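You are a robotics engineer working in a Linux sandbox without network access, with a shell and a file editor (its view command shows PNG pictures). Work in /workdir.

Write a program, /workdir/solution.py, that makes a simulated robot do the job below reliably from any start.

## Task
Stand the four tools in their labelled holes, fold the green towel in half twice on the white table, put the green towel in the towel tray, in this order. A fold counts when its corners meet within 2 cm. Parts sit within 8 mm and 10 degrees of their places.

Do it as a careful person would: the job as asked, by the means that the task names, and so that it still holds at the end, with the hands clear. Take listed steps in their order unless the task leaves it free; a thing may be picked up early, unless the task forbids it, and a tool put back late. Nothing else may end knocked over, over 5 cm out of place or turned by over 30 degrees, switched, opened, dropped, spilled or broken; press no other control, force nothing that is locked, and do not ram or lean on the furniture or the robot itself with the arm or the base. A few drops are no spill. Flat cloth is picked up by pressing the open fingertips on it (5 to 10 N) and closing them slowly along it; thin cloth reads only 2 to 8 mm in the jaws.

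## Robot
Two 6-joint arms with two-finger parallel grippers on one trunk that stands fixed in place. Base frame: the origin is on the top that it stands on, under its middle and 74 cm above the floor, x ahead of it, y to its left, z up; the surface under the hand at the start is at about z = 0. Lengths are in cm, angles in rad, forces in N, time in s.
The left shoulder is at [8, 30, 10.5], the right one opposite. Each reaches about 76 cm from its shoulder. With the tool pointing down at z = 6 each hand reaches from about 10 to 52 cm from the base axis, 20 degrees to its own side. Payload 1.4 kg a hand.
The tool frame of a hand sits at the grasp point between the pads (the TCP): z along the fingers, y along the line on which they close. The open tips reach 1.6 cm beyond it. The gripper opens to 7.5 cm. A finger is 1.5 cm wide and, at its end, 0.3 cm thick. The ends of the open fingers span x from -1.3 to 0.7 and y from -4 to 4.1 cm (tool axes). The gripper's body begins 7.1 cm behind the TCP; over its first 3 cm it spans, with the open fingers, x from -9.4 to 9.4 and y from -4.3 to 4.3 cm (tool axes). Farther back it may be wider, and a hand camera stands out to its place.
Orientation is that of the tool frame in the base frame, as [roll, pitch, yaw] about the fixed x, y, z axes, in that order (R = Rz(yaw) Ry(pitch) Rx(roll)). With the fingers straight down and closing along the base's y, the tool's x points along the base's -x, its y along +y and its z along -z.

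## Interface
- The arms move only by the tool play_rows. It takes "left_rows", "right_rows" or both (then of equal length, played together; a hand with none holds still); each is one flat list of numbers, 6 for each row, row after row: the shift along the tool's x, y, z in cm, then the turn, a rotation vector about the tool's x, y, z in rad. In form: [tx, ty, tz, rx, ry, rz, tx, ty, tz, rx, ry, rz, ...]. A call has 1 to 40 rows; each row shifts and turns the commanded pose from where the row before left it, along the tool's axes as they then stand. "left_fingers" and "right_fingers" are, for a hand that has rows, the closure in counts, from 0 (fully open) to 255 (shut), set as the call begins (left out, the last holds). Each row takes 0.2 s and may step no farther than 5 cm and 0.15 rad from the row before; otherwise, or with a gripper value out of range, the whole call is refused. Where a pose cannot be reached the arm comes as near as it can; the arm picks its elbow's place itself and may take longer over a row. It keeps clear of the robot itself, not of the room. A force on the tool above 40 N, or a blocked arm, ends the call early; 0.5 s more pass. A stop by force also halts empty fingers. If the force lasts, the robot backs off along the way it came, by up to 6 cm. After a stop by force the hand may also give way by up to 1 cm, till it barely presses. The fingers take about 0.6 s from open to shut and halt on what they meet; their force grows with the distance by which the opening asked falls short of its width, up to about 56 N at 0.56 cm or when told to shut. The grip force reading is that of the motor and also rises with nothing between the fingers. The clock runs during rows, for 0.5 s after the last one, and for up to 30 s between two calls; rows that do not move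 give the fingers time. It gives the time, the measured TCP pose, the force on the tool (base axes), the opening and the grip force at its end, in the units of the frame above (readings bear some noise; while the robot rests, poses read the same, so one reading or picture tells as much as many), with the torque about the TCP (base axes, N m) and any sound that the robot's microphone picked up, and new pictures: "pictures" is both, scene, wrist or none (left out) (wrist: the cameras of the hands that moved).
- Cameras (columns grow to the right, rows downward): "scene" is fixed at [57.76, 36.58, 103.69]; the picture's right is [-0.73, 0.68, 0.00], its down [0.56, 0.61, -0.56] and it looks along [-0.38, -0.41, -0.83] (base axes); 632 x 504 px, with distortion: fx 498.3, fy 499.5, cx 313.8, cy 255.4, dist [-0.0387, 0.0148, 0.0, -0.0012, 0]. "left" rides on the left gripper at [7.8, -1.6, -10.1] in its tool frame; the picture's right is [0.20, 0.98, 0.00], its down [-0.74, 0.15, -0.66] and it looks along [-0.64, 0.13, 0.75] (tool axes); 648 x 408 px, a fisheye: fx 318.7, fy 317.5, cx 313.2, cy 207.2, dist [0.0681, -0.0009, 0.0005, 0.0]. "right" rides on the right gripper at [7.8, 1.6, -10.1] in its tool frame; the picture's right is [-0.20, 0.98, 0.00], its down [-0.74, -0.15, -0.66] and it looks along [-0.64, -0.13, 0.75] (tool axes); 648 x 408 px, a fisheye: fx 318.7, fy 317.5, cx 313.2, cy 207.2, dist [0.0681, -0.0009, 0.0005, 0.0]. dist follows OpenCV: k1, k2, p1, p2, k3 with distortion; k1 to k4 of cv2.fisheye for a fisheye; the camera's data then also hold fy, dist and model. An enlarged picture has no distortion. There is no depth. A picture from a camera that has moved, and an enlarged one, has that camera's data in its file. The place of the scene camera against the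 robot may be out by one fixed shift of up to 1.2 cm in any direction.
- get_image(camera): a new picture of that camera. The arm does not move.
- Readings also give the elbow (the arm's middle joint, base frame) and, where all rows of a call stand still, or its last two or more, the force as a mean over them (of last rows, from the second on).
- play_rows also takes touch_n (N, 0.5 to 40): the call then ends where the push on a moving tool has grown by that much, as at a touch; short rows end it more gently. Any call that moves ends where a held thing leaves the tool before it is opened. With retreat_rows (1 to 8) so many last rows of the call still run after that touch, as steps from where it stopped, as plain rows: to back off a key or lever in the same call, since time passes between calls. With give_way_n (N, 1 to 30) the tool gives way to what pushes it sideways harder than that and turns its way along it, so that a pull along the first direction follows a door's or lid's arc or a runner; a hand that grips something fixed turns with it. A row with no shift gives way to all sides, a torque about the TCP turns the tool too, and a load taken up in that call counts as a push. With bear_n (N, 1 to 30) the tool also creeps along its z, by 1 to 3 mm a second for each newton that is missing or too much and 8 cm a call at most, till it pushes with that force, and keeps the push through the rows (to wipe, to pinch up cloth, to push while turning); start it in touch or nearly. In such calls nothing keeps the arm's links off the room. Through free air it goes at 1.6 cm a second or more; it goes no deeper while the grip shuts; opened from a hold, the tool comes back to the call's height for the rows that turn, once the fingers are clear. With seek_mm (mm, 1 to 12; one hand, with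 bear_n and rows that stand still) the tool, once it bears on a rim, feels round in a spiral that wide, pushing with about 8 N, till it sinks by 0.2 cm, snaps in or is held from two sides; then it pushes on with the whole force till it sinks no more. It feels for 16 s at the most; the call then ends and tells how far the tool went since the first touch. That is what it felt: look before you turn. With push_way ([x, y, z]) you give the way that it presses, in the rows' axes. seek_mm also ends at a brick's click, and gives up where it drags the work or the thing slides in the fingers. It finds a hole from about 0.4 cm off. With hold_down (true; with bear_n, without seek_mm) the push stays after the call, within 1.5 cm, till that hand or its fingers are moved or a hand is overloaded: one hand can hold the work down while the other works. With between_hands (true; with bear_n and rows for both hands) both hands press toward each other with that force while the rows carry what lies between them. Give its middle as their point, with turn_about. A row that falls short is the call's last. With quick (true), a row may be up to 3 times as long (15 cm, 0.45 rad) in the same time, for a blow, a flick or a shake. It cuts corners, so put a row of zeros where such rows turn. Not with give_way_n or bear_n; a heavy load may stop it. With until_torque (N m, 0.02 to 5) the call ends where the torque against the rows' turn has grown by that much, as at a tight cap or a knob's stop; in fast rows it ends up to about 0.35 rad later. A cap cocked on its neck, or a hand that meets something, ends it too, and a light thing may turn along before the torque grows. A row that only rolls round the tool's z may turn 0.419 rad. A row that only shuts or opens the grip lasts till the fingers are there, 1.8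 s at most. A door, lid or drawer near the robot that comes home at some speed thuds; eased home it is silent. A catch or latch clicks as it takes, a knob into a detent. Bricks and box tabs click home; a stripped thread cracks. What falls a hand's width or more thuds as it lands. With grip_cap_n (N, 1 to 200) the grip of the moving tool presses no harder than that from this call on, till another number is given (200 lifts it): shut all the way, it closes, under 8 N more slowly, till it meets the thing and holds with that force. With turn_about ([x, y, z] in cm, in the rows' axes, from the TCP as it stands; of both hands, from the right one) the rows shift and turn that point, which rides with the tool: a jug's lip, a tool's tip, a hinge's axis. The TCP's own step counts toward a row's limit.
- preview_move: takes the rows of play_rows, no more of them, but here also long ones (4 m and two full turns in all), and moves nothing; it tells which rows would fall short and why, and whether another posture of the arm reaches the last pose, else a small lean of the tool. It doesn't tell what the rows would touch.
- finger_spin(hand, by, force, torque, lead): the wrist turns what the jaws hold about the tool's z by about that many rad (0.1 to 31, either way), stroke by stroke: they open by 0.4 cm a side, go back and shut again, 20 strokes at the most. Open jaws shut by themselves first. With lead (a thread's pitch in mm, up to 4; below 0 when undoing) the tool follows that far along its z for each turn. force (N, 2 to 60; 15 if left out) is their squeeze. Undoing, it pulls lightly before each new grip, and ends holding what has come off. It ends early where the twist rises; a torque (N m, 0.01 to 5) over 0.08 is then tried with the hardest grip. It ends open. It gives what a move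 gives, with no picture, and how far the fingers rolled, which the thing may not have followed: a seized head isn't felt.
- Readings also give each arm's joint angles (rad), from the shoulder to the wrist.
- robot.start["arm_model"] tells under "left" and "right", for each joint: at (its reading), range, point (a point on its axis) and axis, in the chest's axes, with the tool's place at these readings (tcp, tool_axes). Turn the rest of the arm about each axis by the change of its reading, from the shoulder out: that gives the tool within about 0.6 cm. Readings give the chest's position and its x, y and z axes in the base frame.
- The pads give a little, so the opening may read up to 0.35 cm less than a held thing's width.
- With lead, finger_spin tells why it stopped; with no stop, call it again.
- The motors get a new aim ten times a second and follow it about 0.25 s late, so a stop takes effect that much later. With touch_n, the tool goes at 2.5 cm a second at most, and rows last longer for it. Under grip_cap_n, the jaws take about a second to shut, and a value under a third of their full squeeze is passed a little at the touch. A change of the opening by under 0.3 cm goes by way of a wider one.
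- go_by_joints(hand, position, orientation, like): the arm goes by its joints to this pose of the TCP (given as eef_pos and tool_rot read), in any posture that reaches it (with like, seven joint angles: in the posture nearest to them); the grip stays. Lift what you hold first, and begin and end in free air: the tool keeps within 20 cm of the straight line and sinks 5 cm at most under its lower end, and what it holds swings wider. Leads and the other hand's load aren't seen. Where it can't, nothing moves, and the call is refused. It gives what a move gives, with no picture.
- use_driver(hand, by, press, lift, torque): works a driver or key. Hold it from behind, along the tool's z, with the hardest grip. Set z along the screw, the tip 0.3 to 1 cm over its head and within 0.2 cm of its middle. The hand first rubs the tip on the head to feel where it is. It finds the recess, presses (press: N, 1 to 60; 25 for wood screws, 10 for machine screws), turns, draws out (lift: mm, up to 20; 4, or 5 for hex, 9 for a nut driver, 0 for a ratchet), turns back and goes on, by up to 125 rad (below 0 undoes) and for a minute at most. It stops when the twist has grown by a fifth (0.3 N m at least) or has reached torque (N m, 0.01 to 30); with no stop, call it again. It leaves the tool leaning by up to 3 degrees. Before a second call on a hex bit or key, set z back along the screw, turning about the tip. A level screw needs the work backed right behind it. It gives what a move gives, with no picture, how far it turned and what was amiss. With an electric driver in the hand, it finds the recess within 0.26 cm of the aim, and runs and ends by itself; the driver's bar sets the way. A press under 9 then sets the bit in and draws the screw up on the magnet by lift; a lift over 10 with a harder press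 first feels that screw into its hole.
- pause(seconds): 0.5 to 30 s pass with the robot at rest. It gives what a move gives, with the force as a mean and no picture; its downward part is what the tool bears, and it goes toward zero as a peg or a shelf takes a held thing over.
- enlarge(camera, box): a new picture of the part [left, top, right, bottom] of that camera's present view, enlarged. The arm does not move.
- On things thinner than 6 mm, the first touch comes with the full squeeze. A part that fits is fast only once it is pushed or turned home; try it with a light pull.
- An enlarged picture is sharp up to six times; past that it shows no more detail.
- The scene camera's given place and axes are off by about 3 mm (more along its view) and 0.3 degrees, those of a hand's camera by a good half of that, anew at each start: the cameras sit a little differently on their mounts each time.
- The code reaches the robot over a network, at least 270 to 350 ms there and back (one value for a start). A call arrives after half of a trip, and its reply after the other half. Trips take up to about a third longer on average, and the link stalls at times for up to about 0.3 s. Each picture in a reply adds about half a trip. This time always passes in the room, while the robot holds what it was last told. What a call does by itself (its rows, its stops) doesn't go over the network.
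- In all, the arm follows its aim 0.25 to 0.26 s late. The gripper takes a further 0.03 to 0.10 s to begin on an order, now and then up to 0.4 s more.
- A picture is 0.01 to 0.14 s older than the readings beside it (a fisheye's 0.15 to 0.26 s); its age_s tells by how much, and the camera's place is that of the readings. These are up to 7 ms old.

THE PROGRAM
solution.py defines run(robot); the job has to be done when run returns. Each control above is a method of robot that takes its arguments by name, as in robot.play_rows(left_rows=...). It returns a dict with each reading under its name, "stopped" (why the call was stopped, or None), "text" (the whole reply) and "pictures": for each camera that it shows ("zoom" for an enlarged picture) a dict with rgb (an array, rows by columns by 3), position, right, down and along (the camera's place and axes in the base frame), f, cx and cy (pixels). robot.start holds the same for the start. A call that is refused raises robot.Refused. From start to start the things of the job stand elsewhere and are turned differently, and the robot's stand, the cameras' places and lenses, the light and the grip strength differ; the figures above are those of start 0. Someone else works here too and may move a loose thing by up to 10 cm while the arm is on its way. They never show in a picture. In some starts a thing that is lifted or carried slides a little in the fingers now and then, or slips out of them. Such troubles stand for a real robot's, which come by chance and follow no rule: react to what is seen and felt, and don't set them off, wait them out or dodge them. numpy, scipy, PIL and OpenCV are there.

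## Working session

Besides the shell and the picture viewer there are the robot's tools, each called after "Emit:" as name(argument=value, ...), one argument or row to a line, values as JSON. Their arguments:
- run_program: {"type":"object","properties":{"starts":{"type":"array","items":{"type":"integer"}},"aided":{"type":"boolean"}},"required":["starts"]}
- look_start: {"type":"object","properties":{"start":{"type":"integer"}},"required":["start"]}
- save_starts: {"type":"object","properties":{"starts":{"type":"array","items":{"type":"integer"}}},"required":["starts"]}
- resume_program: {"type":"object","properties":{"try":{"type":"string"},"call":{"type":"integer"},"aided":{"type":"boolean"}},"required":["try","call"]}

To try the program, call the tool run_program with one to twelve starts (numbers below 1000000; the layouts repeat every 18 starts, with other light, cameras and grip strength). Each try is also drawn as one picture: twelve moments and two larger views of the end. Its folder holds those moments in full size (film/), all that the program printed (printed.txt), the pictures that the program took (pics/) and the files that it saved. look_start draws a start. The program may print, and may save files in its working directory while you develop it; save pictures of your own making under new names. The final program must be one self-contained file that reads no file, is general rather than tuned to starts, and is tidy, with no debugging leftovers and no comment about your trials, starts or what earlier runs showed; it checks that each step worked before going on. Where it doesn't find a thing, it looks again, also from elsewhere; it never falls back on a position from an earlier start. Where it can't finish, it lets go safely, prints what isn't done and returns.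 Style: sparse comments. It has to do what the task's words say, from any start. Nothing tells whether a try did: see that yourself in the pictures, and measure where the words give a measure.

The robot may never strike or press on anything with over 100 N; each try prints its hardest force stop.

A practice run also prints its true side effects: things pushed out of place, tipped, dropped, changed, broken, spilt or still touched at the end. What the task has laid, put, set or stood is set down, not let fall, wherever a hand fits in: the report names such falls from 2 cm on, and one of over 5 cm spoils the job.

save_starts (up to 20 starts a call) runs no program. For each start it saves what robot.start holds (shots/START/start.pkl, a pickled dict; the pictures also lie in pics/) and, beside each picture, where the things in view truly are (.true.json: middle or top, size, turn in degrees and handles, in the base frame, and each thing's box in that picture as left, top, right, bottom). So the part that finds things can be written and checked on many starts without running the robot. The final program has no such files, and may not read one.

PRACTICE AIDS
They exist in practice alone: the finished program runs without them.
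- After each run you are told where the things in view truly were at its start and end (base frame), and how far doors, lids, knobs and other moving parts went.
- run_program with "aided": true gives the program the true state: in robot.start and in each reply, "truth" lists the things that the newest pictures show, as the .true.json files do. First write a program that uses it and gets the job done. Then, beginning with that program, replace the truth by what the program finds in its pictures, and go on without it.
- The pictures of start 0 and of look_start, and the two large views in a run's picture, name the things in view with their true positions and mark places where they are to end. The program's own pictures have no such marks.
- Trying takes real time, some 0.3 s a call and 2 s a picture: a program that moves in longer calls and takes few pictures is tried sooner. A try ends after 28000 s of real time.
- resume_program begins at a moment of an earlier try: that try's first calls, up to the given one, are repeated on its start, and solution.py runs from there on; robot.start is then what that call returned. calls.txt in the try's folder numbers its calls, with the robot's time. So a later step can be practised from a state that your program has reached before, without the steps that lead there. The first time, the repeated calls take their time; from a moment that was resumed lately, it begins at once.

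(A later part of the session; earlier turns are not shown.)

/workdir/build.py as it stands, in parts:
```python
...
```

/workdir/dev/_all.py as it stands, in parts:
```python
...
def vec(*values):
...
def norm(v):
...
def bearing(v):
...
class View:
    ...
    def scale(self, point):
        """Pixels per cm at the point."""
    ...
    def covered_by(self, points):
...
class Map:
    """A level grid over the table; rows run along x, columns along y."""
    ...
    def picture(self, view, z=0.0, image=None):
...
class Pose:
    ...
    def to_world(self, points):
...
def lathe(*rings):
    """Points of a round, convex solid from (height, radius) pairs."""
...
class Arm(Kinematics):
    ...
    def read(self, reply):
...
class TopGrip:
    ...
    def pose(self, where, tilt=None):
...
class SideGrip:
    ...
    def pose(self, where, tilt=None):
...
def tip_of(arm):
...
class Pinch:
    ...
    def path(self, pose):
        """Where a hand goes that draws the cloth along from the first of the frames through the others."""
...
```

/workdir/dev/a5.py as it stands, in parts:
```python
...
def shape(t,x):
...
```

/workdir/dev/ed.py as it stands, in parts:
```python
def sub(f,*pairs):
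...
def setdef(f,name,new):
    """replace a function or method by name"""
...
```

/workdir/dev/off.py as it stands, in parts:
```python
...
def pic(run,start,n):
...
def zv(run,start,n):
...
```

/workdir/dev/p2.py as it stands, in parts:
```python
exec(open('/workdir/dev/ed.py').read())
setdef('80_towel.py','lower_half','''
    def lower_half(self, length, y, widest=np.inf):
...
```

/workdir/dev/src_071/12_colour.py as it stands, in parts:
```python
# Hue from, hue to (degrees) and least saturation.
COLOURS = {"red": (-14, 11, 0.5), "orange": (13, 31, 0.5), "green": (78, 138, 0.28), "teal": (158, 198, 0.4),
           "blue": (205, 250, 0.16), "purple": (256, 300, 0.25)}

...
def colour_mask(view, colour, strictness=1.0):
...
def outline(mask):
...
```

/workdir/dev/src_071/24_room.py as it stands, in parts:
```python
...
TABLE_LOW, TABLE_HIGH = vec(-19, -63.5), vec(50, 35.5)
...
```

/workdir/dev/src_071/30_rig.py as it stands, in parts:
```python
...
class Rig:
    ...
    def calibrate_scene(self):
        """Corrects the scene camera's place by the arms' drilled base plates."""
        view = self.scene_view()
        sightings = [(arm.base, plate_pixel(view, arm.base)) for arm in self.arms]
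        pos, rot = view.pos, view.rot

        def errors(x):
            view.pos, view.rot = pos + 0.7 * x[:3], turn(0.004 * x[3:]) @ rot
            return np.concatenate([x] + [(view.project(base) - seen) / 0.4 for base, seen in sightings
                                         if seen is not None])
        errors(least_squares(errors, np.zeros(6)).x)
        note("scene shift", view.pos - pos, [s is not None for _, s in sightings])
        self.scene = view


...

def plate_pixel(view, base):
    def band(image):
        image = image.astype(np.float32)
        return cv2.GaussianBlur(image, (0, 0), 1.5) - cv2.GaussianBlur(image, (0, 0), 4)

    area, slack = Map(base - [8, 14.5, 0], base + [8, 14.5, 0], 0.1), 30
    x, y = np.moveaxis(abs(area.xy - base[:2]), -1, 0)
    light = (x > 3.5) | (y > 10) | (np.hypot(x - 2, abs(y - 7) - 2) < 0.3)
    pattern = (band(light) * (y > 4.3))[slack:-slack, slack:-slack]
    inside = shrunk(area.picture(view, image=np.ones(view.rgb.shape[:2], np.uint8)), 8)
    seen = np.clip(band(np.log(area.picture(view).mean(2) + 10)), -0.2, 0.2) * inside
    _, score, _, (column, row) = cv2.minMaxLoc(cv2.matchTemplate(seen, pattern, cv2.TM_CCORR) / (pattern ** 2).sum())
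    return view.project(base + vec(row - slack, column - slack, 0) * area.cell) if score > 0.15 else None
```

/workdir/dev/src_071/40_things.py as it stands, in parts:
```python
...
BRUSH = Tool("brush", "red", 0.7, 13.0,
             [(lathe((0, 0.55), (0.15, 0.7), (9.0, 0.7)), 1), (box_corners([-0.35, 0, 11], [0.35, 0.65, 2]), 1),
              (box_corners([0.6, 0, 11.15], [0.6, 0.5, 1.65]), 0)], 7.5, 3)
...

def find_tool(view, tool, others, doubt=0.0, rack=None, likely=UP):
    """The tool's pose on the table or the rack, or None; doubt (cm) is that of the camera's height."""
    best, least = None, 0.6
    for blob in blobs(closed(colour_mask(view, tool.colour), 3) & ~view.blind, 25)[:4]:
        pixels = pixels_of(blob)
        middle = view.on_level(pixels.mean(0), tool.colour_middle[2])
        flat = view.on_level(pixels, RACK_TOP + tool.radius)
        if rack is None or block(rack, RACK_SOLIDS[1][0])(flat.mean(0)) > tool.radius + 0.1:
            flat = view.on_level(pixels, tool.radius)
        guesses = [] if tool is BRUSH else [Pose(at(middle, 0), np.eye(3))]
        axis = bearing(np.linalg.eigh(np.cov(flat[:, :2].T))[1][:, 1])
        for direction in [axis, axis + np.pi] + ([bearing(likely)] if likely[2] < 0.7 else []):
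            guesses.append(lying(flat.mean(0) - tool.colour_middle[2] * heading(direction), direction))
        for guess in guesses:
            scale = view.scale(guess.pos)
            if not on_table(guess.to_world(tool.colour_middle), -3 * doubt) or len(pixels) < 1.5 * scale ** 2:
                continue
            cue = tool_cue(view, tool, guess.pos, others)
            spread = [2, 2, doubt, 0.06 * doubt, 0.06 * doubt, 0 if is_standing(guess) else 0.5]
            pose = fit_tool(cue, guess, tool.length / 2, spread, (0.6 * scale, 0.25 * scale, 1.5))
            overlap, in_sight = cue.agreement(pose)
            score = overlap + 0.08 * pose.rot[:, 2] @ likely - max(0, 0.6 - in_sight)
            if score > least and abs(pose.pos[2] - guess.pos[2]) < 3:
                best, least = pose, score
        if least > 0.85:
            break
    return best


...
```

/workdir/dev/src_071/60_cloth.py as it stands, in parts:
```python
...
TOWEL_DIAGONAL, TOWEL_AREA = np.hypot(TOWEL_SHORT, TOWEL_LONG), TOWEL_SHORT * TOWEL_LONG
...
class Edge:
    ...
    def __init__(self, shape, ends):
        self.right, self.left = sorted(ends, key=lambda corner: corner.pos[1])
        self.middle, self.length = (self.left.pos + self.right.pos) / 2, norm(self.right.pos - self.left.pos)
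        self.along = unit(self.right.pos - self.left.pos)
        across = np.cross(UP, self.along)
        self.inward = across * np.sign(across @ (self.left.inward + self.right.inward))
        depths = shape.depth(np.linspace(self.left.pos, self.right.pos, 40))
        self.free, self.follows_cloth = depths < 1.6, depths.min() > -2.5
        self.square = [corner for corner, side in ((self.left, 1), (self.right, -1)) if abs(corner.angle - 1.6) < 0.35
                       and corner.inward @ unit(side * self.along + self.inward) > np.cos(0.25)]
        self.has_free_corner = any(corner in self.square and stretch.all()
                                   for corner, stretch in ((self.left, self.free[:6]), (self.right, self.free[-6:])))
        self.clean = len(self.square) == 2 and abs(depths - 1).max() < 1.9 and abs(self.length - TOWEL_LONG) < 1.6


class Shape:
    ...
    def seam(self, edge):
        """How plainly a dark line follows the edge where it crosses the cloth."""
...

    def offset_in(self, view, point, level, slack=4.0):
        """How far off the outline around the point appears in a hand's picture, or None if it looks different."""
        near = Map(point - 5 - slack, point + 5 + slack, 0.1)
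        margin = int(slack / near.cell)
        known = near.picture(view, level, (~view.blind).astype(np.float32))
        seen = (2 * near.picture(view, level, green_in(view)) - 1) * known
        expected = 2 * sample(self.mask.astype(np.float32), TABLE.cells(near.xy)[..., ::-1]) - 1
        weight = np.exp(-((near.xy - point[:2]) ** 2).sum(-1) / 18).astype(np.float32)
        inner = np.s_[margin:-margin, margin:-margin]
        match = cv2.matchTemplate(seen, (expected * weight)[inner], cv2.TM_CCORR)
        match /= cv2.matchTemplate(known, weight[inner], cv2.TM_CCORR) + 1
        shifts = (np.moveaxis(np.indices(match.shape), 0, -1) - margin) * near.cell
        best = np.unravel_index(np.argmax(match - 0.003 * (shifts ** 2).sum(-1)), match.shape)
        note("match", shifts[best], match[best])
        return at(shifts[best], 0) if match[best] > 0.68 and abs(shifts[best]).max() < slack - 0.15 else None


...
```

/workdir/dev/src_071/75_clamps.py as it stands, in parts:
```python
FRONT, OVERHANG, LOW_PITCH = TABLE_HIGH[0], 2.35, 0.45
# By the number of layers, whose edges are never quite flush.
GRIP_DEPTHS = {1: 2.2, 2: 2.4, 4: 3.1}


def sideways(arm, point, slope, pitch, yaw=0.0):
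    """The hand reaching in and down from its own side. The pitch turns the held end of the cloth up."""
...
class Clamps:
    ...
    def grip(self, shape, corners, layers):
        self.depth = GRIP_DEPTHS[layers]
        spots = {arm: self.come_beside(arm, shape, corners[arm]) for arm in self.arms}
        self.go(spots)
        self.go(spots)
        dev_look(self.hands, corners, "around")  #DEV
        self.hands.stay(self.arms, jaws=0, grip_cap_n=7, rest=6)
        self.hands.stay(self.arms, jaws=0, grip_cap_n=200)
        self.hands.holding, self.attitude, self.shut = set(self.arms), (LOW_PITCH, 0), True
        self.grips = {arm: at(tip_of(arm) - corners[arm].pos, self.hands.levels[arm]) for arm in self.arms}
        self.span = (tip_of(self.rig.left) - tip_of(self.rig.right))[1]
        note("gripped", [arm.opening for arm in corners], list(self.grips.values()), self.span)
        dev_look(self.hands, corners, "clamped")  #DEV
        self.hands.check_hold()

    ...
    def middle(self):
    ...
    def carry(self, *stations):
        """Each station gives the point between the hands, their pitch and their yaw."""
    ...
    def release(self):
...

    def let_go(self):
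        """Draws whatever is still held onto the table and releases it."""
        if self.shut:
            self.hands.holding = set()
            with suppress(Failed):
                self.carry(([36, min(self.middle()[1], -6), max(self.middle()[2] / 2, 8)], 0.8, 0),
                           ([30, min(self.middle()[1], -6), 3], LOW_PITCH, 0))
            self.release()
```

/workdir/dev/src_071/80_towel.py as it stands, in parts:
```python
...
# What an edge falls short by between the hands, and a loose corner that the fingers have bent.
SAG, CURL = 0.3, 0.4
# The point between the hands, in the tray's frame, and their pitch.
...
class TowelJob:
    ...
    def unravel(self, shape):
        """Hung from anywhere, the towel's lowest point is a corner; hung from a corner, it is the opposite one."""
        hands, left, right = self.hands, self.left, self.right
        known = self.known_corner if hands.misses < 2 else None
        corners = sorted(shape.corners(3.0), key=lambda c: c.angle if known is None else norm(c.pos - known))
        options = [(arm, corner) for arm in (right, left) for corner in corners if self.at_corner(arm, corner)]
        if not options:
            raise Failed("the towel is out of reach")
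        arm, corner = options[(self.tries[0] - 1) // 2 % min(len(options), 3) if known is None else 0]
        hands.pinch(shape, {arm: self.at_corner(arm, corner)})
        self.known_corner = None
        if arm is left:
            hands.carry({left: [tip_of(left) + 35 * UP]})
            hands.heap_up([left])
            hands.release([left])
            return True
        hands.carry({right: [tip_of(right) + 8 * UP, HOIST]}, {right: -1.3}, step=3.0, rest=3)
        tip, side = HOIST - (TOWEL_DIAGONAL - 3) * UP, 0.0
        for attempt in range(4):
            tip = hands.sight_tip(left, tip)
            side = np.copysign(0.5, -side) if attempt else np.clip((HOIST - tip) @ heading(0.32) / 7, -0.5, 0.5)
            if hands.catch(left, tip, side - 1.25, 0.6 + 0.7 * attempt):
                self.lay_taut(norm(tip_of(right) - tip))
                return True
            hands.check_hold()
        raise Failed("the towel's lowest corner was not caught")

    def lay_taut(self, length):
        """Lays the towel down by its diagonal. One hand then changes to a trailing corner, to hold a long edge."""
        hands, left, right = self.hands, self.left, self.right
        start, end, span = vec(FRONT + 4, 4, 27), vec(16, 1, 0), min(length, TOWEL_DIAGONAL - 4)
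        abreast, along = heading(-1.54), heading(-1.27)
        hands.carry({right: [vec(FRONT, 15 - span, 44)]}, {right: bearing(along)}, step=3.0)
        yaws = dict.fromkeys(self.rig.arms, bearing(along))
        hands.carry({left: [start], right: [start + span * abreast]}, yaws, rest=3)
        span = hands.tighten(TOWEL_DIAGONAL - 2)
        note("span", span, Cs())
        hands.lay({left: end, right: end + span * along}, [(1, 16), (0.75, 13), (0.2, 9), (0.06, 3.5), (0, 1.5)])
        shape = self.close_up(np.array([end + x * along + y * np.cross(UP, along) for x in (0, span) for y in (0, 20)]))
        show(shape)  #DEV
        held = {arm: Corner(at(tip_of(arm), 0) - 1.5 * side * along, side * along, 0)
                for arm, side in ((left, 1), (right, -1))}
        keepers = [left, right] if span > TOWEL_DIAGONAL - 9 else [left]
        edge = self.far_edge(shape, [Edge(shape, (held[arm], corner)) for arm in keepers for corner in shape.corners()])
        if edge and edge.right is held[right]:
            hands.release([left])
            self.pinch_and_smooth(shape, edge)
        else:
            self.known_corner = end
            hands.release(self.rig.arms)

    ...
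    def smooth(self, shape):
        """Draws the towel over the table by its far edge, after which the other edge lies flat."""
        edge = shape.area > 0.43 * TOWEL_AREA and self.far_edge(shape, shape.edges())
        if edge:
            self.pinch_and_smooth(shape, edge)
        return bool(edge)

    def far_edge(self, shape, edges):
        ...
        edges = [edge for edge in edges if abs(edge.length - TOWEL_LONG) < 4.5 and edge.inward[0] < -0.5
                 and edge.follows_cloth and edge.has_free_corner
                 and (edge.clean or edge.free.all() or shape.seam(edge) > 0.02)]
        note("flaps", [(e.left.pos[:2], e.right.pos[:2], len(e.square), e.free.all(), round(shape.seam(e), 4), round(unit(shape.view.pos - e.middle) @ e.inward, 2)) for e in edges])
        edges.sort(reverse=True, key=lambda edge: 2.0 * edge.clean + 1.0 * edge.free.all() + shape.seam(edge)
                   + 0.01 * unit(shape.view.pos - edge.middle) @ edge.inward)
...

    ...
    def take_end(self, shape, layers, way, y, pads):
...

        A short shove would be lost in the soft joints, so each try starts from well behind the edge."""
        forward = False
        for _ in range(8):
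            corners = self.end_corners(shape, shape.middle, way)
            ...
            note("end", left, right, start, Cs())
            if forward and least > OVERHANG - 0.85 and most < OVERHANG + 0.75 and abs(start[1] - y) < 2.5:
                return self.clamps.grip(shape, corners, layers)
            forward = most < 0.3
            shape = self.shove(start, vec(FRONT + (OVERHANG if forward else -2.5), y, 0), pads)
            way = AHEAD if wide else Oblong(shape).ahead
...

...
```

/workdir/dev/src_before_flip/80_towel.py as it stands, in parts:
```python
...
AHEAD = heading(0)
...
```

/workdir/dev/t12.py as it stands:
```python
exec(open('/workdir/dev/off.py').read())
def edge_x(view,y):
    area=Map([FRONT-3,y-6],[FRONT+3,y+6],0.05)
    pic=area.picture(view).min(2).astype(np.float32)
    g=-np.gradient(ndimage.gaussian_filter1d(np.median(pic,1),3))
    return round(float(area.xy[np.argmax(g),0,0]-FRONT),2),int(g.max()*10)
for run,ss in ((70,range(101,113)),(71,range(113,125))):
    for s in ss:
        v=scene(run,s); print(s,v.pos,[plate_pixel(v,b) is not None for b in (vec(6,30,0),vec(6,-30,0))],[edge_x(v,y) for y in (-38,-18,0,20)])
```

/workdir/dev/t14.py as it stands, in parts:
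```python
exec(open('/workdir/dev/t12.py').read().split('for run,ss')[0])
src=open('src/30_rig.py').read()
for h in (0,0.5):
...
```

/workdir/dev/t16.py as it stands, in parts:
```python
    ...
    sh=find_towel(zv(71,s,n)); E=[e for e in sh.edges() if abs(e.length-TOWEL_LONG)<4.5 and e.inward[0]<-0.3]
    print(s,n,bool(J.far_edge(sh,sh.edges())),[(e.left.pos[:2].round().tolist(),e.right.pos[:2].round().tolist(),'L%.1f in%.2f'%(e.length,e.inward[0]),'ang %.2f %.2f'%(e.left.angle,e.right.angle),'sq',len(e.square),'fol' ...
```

```bash
cd /workdir && cat > dev/p3.py <<'E'
exec(open('/workdir/dev/ed.py').read())
sub('12_colour.py','''"orange": (13, 31, 0.5), "green": (78, 138, 0.28), "teal": (158, 198, 0.4),
           "blue"''','''"orange": (13, 31, 0.5), "yellow": (32, 60, 0.5), "green": (78, 138, 0.28),
           "teal": (158, 198, 0.4), "blue"''')
sub('40_things.py','''def find_tool(view''','''def wrong_way_round(view, pose):
    """How plainly (0 to 1) the bristles show at the foot of this pose. A brush on its side has no telling outline."""
    ends = (view.covered_by(pose.to_world(lathe((z, 1.4), (z + 3, 1.4)))) for z in (0.5, 9.5))
    foot, head = (colour_mask(view, "yellow", 0.8)[end].sum() / view.scale(pose.pos) ** 2 for end in ends)
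    return max(foot - head, 0) / (foot + head + 0.2)


def find_tool(view''','''            score = overlap + 0.08 * pose.rot[:, 2] @ likely - max(0, 0.6 - in_sight)
''','''            score = overlap + 0.08 * pose.rot[:, 2] @ likely - max(0, 0.6 - in_sight)
            if tool is BRUSH:
                score -= 0.4 * wrong_way_round(view, pose)
                note("brush", round(np.degrees(bearing(pose.rot[:, 2]))), overlap, wrong_way_round(view, pose))
''')
E
python3 dev/p3.py; cat > dev/t17.py <<'E'
exec(open('/workdir/dev/off.py').read())
def note(*a):
    if a[0]=='brush': print('(%d %.2f %.2f)'%a[1:],end=' ')
for run,s,ns in [(71,123,(90,106,121,205)),(71,120,(83,102))]+[(70+(s>112),s,(None,)) for s in range(101,125)]:
    for n in ns:
        n=n or min(int(os.path.basename(g).split('_')[0]) for g in glob.glob('runs/%03d_start%d/pics/*_zoom.png'%(run,s)))
        v=zv(run,s,n); print(s,n,end=' '); p=find_tool(v,BRUSH,{}); print('->',p and round(np.degrees(bearing(p.rot[:,2]))))
for s,n in ((123,95),(123,108),(123,126),(120,88),(120,107)):
    print(s,n,end=' '); p=find_tool(pic(71,s,n),BRUSH,{},0.5); print('->',p and round(np.degrees(bearing(p.rot[:,2]))))
E
python3 dev/t17.py
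```

```text
123 90 (158 0.88 0.00) (-22 0.83 0.00) -> 158
123 106 (-145 0.67 0.00) (38 0.79 0.37) -> -145
123 121 (157 0.77 0.81) (-22 0.66 0.00) -> -22
123 205 (63 0.74 0.00) (-122 0.75 0.73) -> 63
120 83 (146 0.93 0.00) (-36 0.80 0.00) -> 146
120 102 (180 0.76 0.00) (-3 0.71 0.86) -> 180
101 6 (-179 0.91 0.00) (1 0.81 0.00) -> -179
102 7 (146 0.92 0.00) (-36 0.79 0.00) -> 146
103 7 (158 0.91 0.00) (-24 0.77 0.00) -> 158
104 4 (-177 0.88 0.00) (3 0.77 0.00) -> -177
105 6 (-171 0.89 0.00) (8 0.75 0.00) -> -171
106 7 (169 0.93 0.00) (-12 0.77 0.00) -> 169
107 7 (-142 0.94 0.00) (36 0.67 0.75) -> -142
108 6 (175 0.90 0.00) (-5 0.79 0.00) -> 175
109 5 (-155 0.91 0.00) (26 0.75 0.00) -> -155
110 6 (-172 0.91 0.00) (7 0.71 0.52) -> -172
111 7 (172 0.92 0.00) (-12 0.72 0.80) -> 172
112 5 (161 0.93 0.00) (-22 0.72 0.48) -> 161
113 5 (160 0.89 0.00) (-21 0.83 0.00) -> 160
114 7 (-178 0.94 0.00) (0 0.74 0.00) -> -178
115 7 (177 0.93 0.00) (-5 0.73 0.00) -> 177
116 6 (-167 0.93 0.00) (11 0.68 0.69) -> -167
117 6 (177 0.95 0.00) (-4 0.70 0.50) -> 177
118 6 (162 0.92 0.00) (-22 0.70 0.47) -> 162
119 6 (-179 0.88 0.00) (0 0.75 0.00) -> -179
120 7 (146 0.93 0.00) (-36 0.80 0.00) -> 146
121 6 (158 0.90 0.00) (-24 0.78 0.00) -> 158
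122 4 (-177 0.88 0.00) (2 0.69 0.27) -> -177
123 5 (-171 0.88 0.00) (9 0.79 0.00) -> -171
124 6 (169 0.92 0.00) (-11 0.81 0.00) -> 169
123 95 (159 0.95 0.00) (-22 0.92 0.23) -> 159
123 108 (-140 0.85 0.00) (39 0.87 0.73) -> -140
123 126 (159 0.93 0.80) (-22 0.85 0.00) -> -22
120 88 (145 0.95 0.00) (-36 0.92 0.44) -> 145
120 107 (178 0.86 0.00) (-2 0.83 0.88) -> 178
```

```bash
cd /workdir && sed -n 1,12p src/24_room.py; cat > dev/t18.py <<'E'
import glob,re
for f in sorted(glob.glob('runs/06[3-9]_*/notes.txt')):
    out=[]; st=None
    for l in open(f):
        if '] ' not in l: continue
        l=l.split('] ',1)[1]
        m=re.match(r'(\d+) \[\(',l)
        if m: out.append(m.group(1))
        if l.startswith('=='): st=l.split()[1]
        if l.startswith('gripped [') and st in('unravel','smooth'): out.append(st[0].upper()); st='smooth'
        if l.startswith('span'): out.append('s%.0f'%float(l.split()[1]))
        if l.startswith('end ['): out.append('F'); break
    if len(out)>8: print(f[5:8]+f[14:16],*out)
    elif len(out)>3: print('.'+out[3],end=' ')
E
python3 dev/t18.py
```

```text
FULL_OPENING = 7.5
TABLE_LOW, TABLE_HIGH = vec(-19, -63.5), vec(50, 35.5)
# Finger plate outline in the tool frame: x, z and thickness.
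FINGER = np.array([[0.6, 1.6, 0.3], [-0.9, 1.6, 0.3], [-2.4, 0, 0.6], [-4.2, -2, 1.2], [-6.6, -4, 1.9],
                   [-9.5, -5.3, 2.4], [-9.5, -6.8, 2.4], [0.7, -6.8, 2.4], [0.7, -5.3, 2.4], [0.6, -0.5, 0.7]])
PALM = box_corners([-4.4, 0, -7.3], [5.1, 4.3, 1.1])


def finger_points(opening, side, plate=FINGER):
    x, z, thickness = plate.T
    return np.vstack([np.c_[x, side * (opening / 2 + outer * thickness), z] for outer in (0, 1)])

06348 268 U s45 555 657 S 747 1020 564 283 292
06349 273 U s45 629 680 S 678 S 725 992 555 298 298
06350 279 U s46 673 677 U s46 679 697 S 682 1068 567 268 289
06351 296 U s46 691 691 U s45 673 717 S 597 S 457 U 354
06352 276 U 234 U s45 678 S 750 961 560 291 289
06354 284 U s46 658 668 S 769 1236 593 297 322
06355 302 U s45 656 673 S 766 1309 599 324 306
06356 303 U s45 690 681 U 383 U 205
06357 289 U s45 657 687 S 702 964 577 307 279
06358 303 U s45 678 688 S 646 U s42 321 362 U s46 729 706 S 668 1261 580 323
06359 273 U s46 641 654 U s46 651 S 754 1016 587 297 345
.537 .662 .639 06763 300 U 229 U s45 505 511 U 269
.515 .U 06766 280 U s46 669 672 U s45 639 652 S 560 S 538 S 389 U s42 239 299
06767 272 U s46 577 649 S 639 U s45 548 S 632 U s45 501 553
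.612 .620 .687 .658 06872 272 U 209 U s32 351 413 U s45 635 670 670 670 670 670 U s45 602 S 740 F
.677 06874 287 U s41 289 467 U s45 506 646 S 711 F
.612 06877 283 U s45 679 717 S 361 U s45 510 521 S 331 U s43 356 402 U s46 594 614
.658 .713 .710 06881 284 U s45 693 703 U 698 U 694 U s45 671 688
.655 06883 294 U s45 702 715 U s46 657 671 S 666 S 577 U s45 406 381 U s45 586 589
06910 274 U s45 607 669 S 597 S 356 U s45 778 789 F
.657 06985 291 U s45 629 S 329 U 228 U 239 U s43 740 792 U s46 684 690 U s45 681 S 779
.701 06987 288 U s46 620 667 S 671 S 718 F
.690 .658 06990 269 U s45 625 650 S 642 S 543 S 406 U s44 712 S 474 S 465 U s46 650 671 S 686 F
.663 .761 .642 .656 
```

```bash
cd /workdir && cat > dev/p4.py <<'E'
exec(open('/workdir/dev/ed.py').read())
sub('24_room.py','TABLE_LOW, TABLE_HIGH = vec(-19, -63.5), vec(50, 35.5)','TABLE_LOW, TABLE_HIGH, TABLE_EDGE = vec(-19, -63.5), vec(50, 35.5), 50.5')
sub('30_rig.py','''by the arms' drilled base plates."""''','''by the arms' drilled base plates and the table's front edge."""''',
'''        errors(least_squares(errors, np.zeros(6)).x)
''','''        errors(least_squares(errors, np.zeros(6)).x)
        view.pos = view.pos - edge_error(view) * AHEAD
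''','''def plate_pixel(''','''def edge_error(view):
    """How much too far ahead the table's front edge appears."""
    area = Map([TABLE_EDGE - 2.5, -35], [TABLE_EDGE + 2.5, 0], 0.05)
    darkening = -np.gradient(ndimage.gaussian_filter1d(np.median(area.picture(view).min(2), 1), 3))
    return area.xy[np.argmax(darkening), 0, 0] - TABLE_EDGE if darkening.max() > 3 else 0.0


def plate_pixel(''')
sub('75_clamps.py','FRONT, OVERHANG, LOW_PITCH = TABLE_HIGH[0], 2.35, 0.45','FRONT, OVERHANG, LOW_PITCH = TABLE_HIGH[0], 2.5, 0.45',
'''GRIP_DEPTHS = {1: 2.2, 2: 2.4, 4: 3.1}
''','''GRIP_DEPTHS = {1: 2.2, 2: 2.4, 4: 3.1}
# The cloth that the closing fingers push in between the hands.
SLACK = 0.8
''','self.span = (tip_of(self.rig.left) - tip_of(self.rig.right))[1]','self.span = (tip_of(self.rig.left) - tip_of(self.rig.right))[1] + SLACK')
setdef('75_clamps.py','let_go','''
    def let_go(self):
        """Releases whatever is still held, having drawn it onto the table if it was lifted."""
        if self.shut:
            self.hands.holding, (_, y, height) = set(), self.middle()
            with suppress(Failed):
                if height > 2:
                    self.carry(([36, min(y, -6), max(height / 2, 8)], 0.8, 0), ([30, min(y, -6), 3], LOW_PITCH, 0))
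            self.release()
''')
sub('60_cloth.py','''        self.has_free_corner = any(corner in self.square and stretch.all()
                                   for corner, stretch in ((self.left, self.free[:6]), (self.right, self.free[-6:])))
''','''        self.free_ends = {self.left} if self.free[:6].all() else set()
        self.free_ends |= {self.right} if self.free[-6:].all() else set()
''')
sub('60_cloth.py','''        self.free_ends = {self.left} if self.free[:6].all() else set()
        self.free_ends |= {self.right} if self.free[-6:].all() else set()
''','''        self.free_ends = {end for end, free in ((self.left, self.free[:6]), (self.right, self.free[-6:])) if free.all()}
''')
sub('80_towel.py','''                 and edge.follows_cloth and edge.has_free_corner
                 and (edge.clean or edge.free.all() or shape.seam(edge) > 0.02)]
''','''                 and edge.follows_cloth and shape.is_hem(edge)]
''','SAG, CURL = 0.3, 0.4','SAG, CURL = 0.15, 0.4',
'edge = shape.area > 0.43 * TOWEL_AREA and','edge = shape.area > (0.53 + 0.04 * self.tries[1]) * TOWEL_AREA and',
'''        forward = False
        for _ in range(8):''','''        forward, overhang = False, OVERHANG + 0.3 * (self.tries[self.stage] > 1)
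        for _ in range(8):''','least > OVERHANG - 0.85 and most < OVERHANG + 0.75','least > overhang - 0.8 and most < overhang + 0.75',
'(OVERHANG if forward else -2.5)','(overhang if forward else -2.5)',
'''(self.tries[0] - 1) // 2 % min(len(options), 3)''','''(self.tries[0] - 1) // 2 % min(len(options), 4)''',
'''                self.lay_taut(norm(tip_of(right) - tip))
''','''                self.lay_taut(norm(tip_of(right) - tip), known is None)
''','def lay_taut(self, length):','def lay_taut(self, length, first_hanging):',
'''            self.known_corner = end
''','''            # A towel that has not opened up by the second hanging is held by two layers at once.
            self.known_corner = end if first_hanging or shape.area > TOWEL_AREA / 2 else None
''')
sub('60_cloth.py','''    def offset_in(''','''    def is_hem(self, edge):
        """Whether the edge is one of the cloth's own. A plain seam makes up for a corner that has curled."""
        if edge.free_ends & set(edge.square):
            return edge.clean or edge.free.all() or self.seam(edge) > 0.02
        return bool(edge.free_ends) and self.seam(edge) > 0.07

    def offset_in(''')
E
python3 dev/p4.py; sed -i "s/int(e.has_free_corner)/len(e.free_ends)/; s/print(s,n,bool(J.far_edge(sh,sh.edges())),.*/e=J.far_edge(sh,sh.edges()); print(s,n,e and (e.left.pos[:2].round(),e.right.pos[:2].round(),round(sh.seam(e),2)),end=' | ')/" dev/t16.py; python3 dev/t16.py | sed 's/array//g'; echo; sed -i 's/print(s,v.pos.*/print(s,[edge_x(v,y)[0] for y in (-38,0)],end=" ")/' dev/t12.py; python3 dev/t12.py; python3 dev/dry2.py 3 4 2>&1 | tail -3 | cut -c1-700; python3 dev/dry.py 3 | tail -3 | cut -c1-300
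```

```text
117 144 (([41., -9.]), ([ 25., -43.]), 0.24) | 117 760 (([39., -8.]), ([ 28., -44.]), 0.26) | 117 791 None | 117 824 (([13., -1.]), ([ 45., -22.]), 0.1) | 117 831 (([14., -0.]), ([ 45., -22.]), 0.09) | 117 864 (([ 42., -10.]), ([ 27., -43.]), 0.03) | 117 871 None | 117 906 None | 117 913 (([15.,  1.]), ([ 43., -22.]), 0.11) | 117 953 (([13., -1.]), ([ 42., -24.]), 0.1) | 117 960 (([14., -0.]), ([ 42., -24.]), 0.1) | 117 999 (([13., -1.]), ([ 43., -22.]), 0.12) | 117 1041 None | 117 1085 (([14.,  0.]), ([ 43., -22.]), 0.13) | 117 1149 (([15.,  2.]), ([ 41., -22.]), 0.05) | 117 1358 None | 117 1396 (([17.,  1.]), ([ 46., -21.]), 0.14) | 116 177 (([16.,  0.]), ([ 42., -24.]), 0.13) | 116 183 (([15.,  2.]), ([ 42., -24.]), 0.15) | 116 211 (([15.,  2.]), ([ 43., -25.]), 0.14) | 116 246 (([35.,  1.]), ([ 44., -36.]), 0.01) | 122 309 (([12.,  0.]), ([ 47., -23.]), 0.02) | 122 315 None | 122 362 (([39., -7.]), ([ 30., -43.]), 0.15) | 113 201 (([ 43., -10.]), ([ 30., -45.]), 0.03) | 113 244 (([42., -3.]), ([ 34., -40.]), 0.01) | 113 309 (([35., -7.]), ([ 29., -42.]), 0.08) | 
101 [0.6, 0.45] 102 [0.5, 0.5] 103 [0.55, 0.45] 104 [0.5, 0.45] 105 [0.55, 0.45] 106 [0.5, 0.5] 107 [0.5, 0.5] 108 [0.5, 0.55] 109 [0.5, 0.5] 110 [0.5, 0.5] 111 [0.5, 0.45] 112 [0.55, 0.5] 113 [0.5, 0.55] 114 [0.55, 0.5] 115 [0.5, 0.55] 116 [0.5, 0.45] 117 [0.7, 0.65] 118 [0.55, 0.45] 119 [0.55, 0.55] 120 [0.45, 0.5] 121 [0.5, 0.45] 122 [0.55, 0.45] 123 [0.5, 0.55] 124 [0.55, 0.45] 3 once True 0.05 804 rim 1.4 carry<draw_in gap 6.5 come_down<shove | once True 0.05 820 rim 1.4 carry<draw_in gap 6.7 come_down<shove | twice True 0.08 879 rim 1.7 carry<draw_in gap 3.5 shove<shove | twice True 0.06 892 rim 1.7 carry<draw_in gap 3.4 press<shove | back True 0.16 80 rim 99.0 carry<draw_in gap 39.5 lift<shove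 | back True 0.16 79 rim 9.3 press<shove gap 27.2 lift<shove | letgo [ 30.05 -18.55   8.96] 0.06 276 rim 1.3 carry<<lambda> gap 30.0 grip<<lambda> | letgo [30. -6.  9.] 0.16 302 rim 1.6 carry<<lambda> gap 5.6 grip<<lambda> | put True 0.06 446 rim 0.5 leave_flat<put_away gap 4.6 grip<take_end | 
4 once True 0.05 811 rim 0.2 leave_flat<lay_on gap 6.7 come_down<shove | once True 0.05 820 rim 2.0 leave_flat<lay_on gap 6.7 come_down<shove | twice True 0.06 879 rim 1.4 leave_flat<lay_on gap 3.2 shove<shove | twice True 0.08 899 rim 1.4 leave_flat<lay_on gap 4.1 shove<shove | back True 0.16 80 rim 99.0 leave_flat<lay_on gap 39.5 lift<shove | back True 0.16 80 rim 6.3 press<shove gap 27.2 lift<shove | letgo [ 30.05 -18.55   8.96] 0.06 276 rim 1.7 stay<release gap 30.0 grip<<lambda> | letgo [30. -6.  9.] 0.16 302 rim 1.6 stay<release gap 5.6 grip<<lambda> | put True 0.06 436 rim 0.5 leave_flat<put_away gap 4.6 grip<take_end | 
3 diag True -0.2 513 | 3 diag True 0.06 312 | 3 diag True -0.24 516 | 3 diag True 0.05 397 | 3 smooth True 0.06 271 | 
```

```bash
cd /workdir && python3 build.py final && awk 'length>120' solution.py | head && wc solution.py && grep -n "note(\|#DEV\|open(" solution.py | head; cp solution.py dev/final_073.py; rm -rf dev/src_073; cp -r src dev/src_073; python3 -m pyflakes solution.py 2>&1 | head; ls src
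```

```text
  2148  12556 107489 solution.py
python3.13: No module named pyflakes
00_head.py
10_camera.py
12_colour.py
20_arm.py
22_fit.py
24_room.py
30_rig.py
40_things.py
50_tools.py
55_tray.py
60_cloth.py
70_hands.py
75_clamps.py
80_towel.py
90_run.py
```

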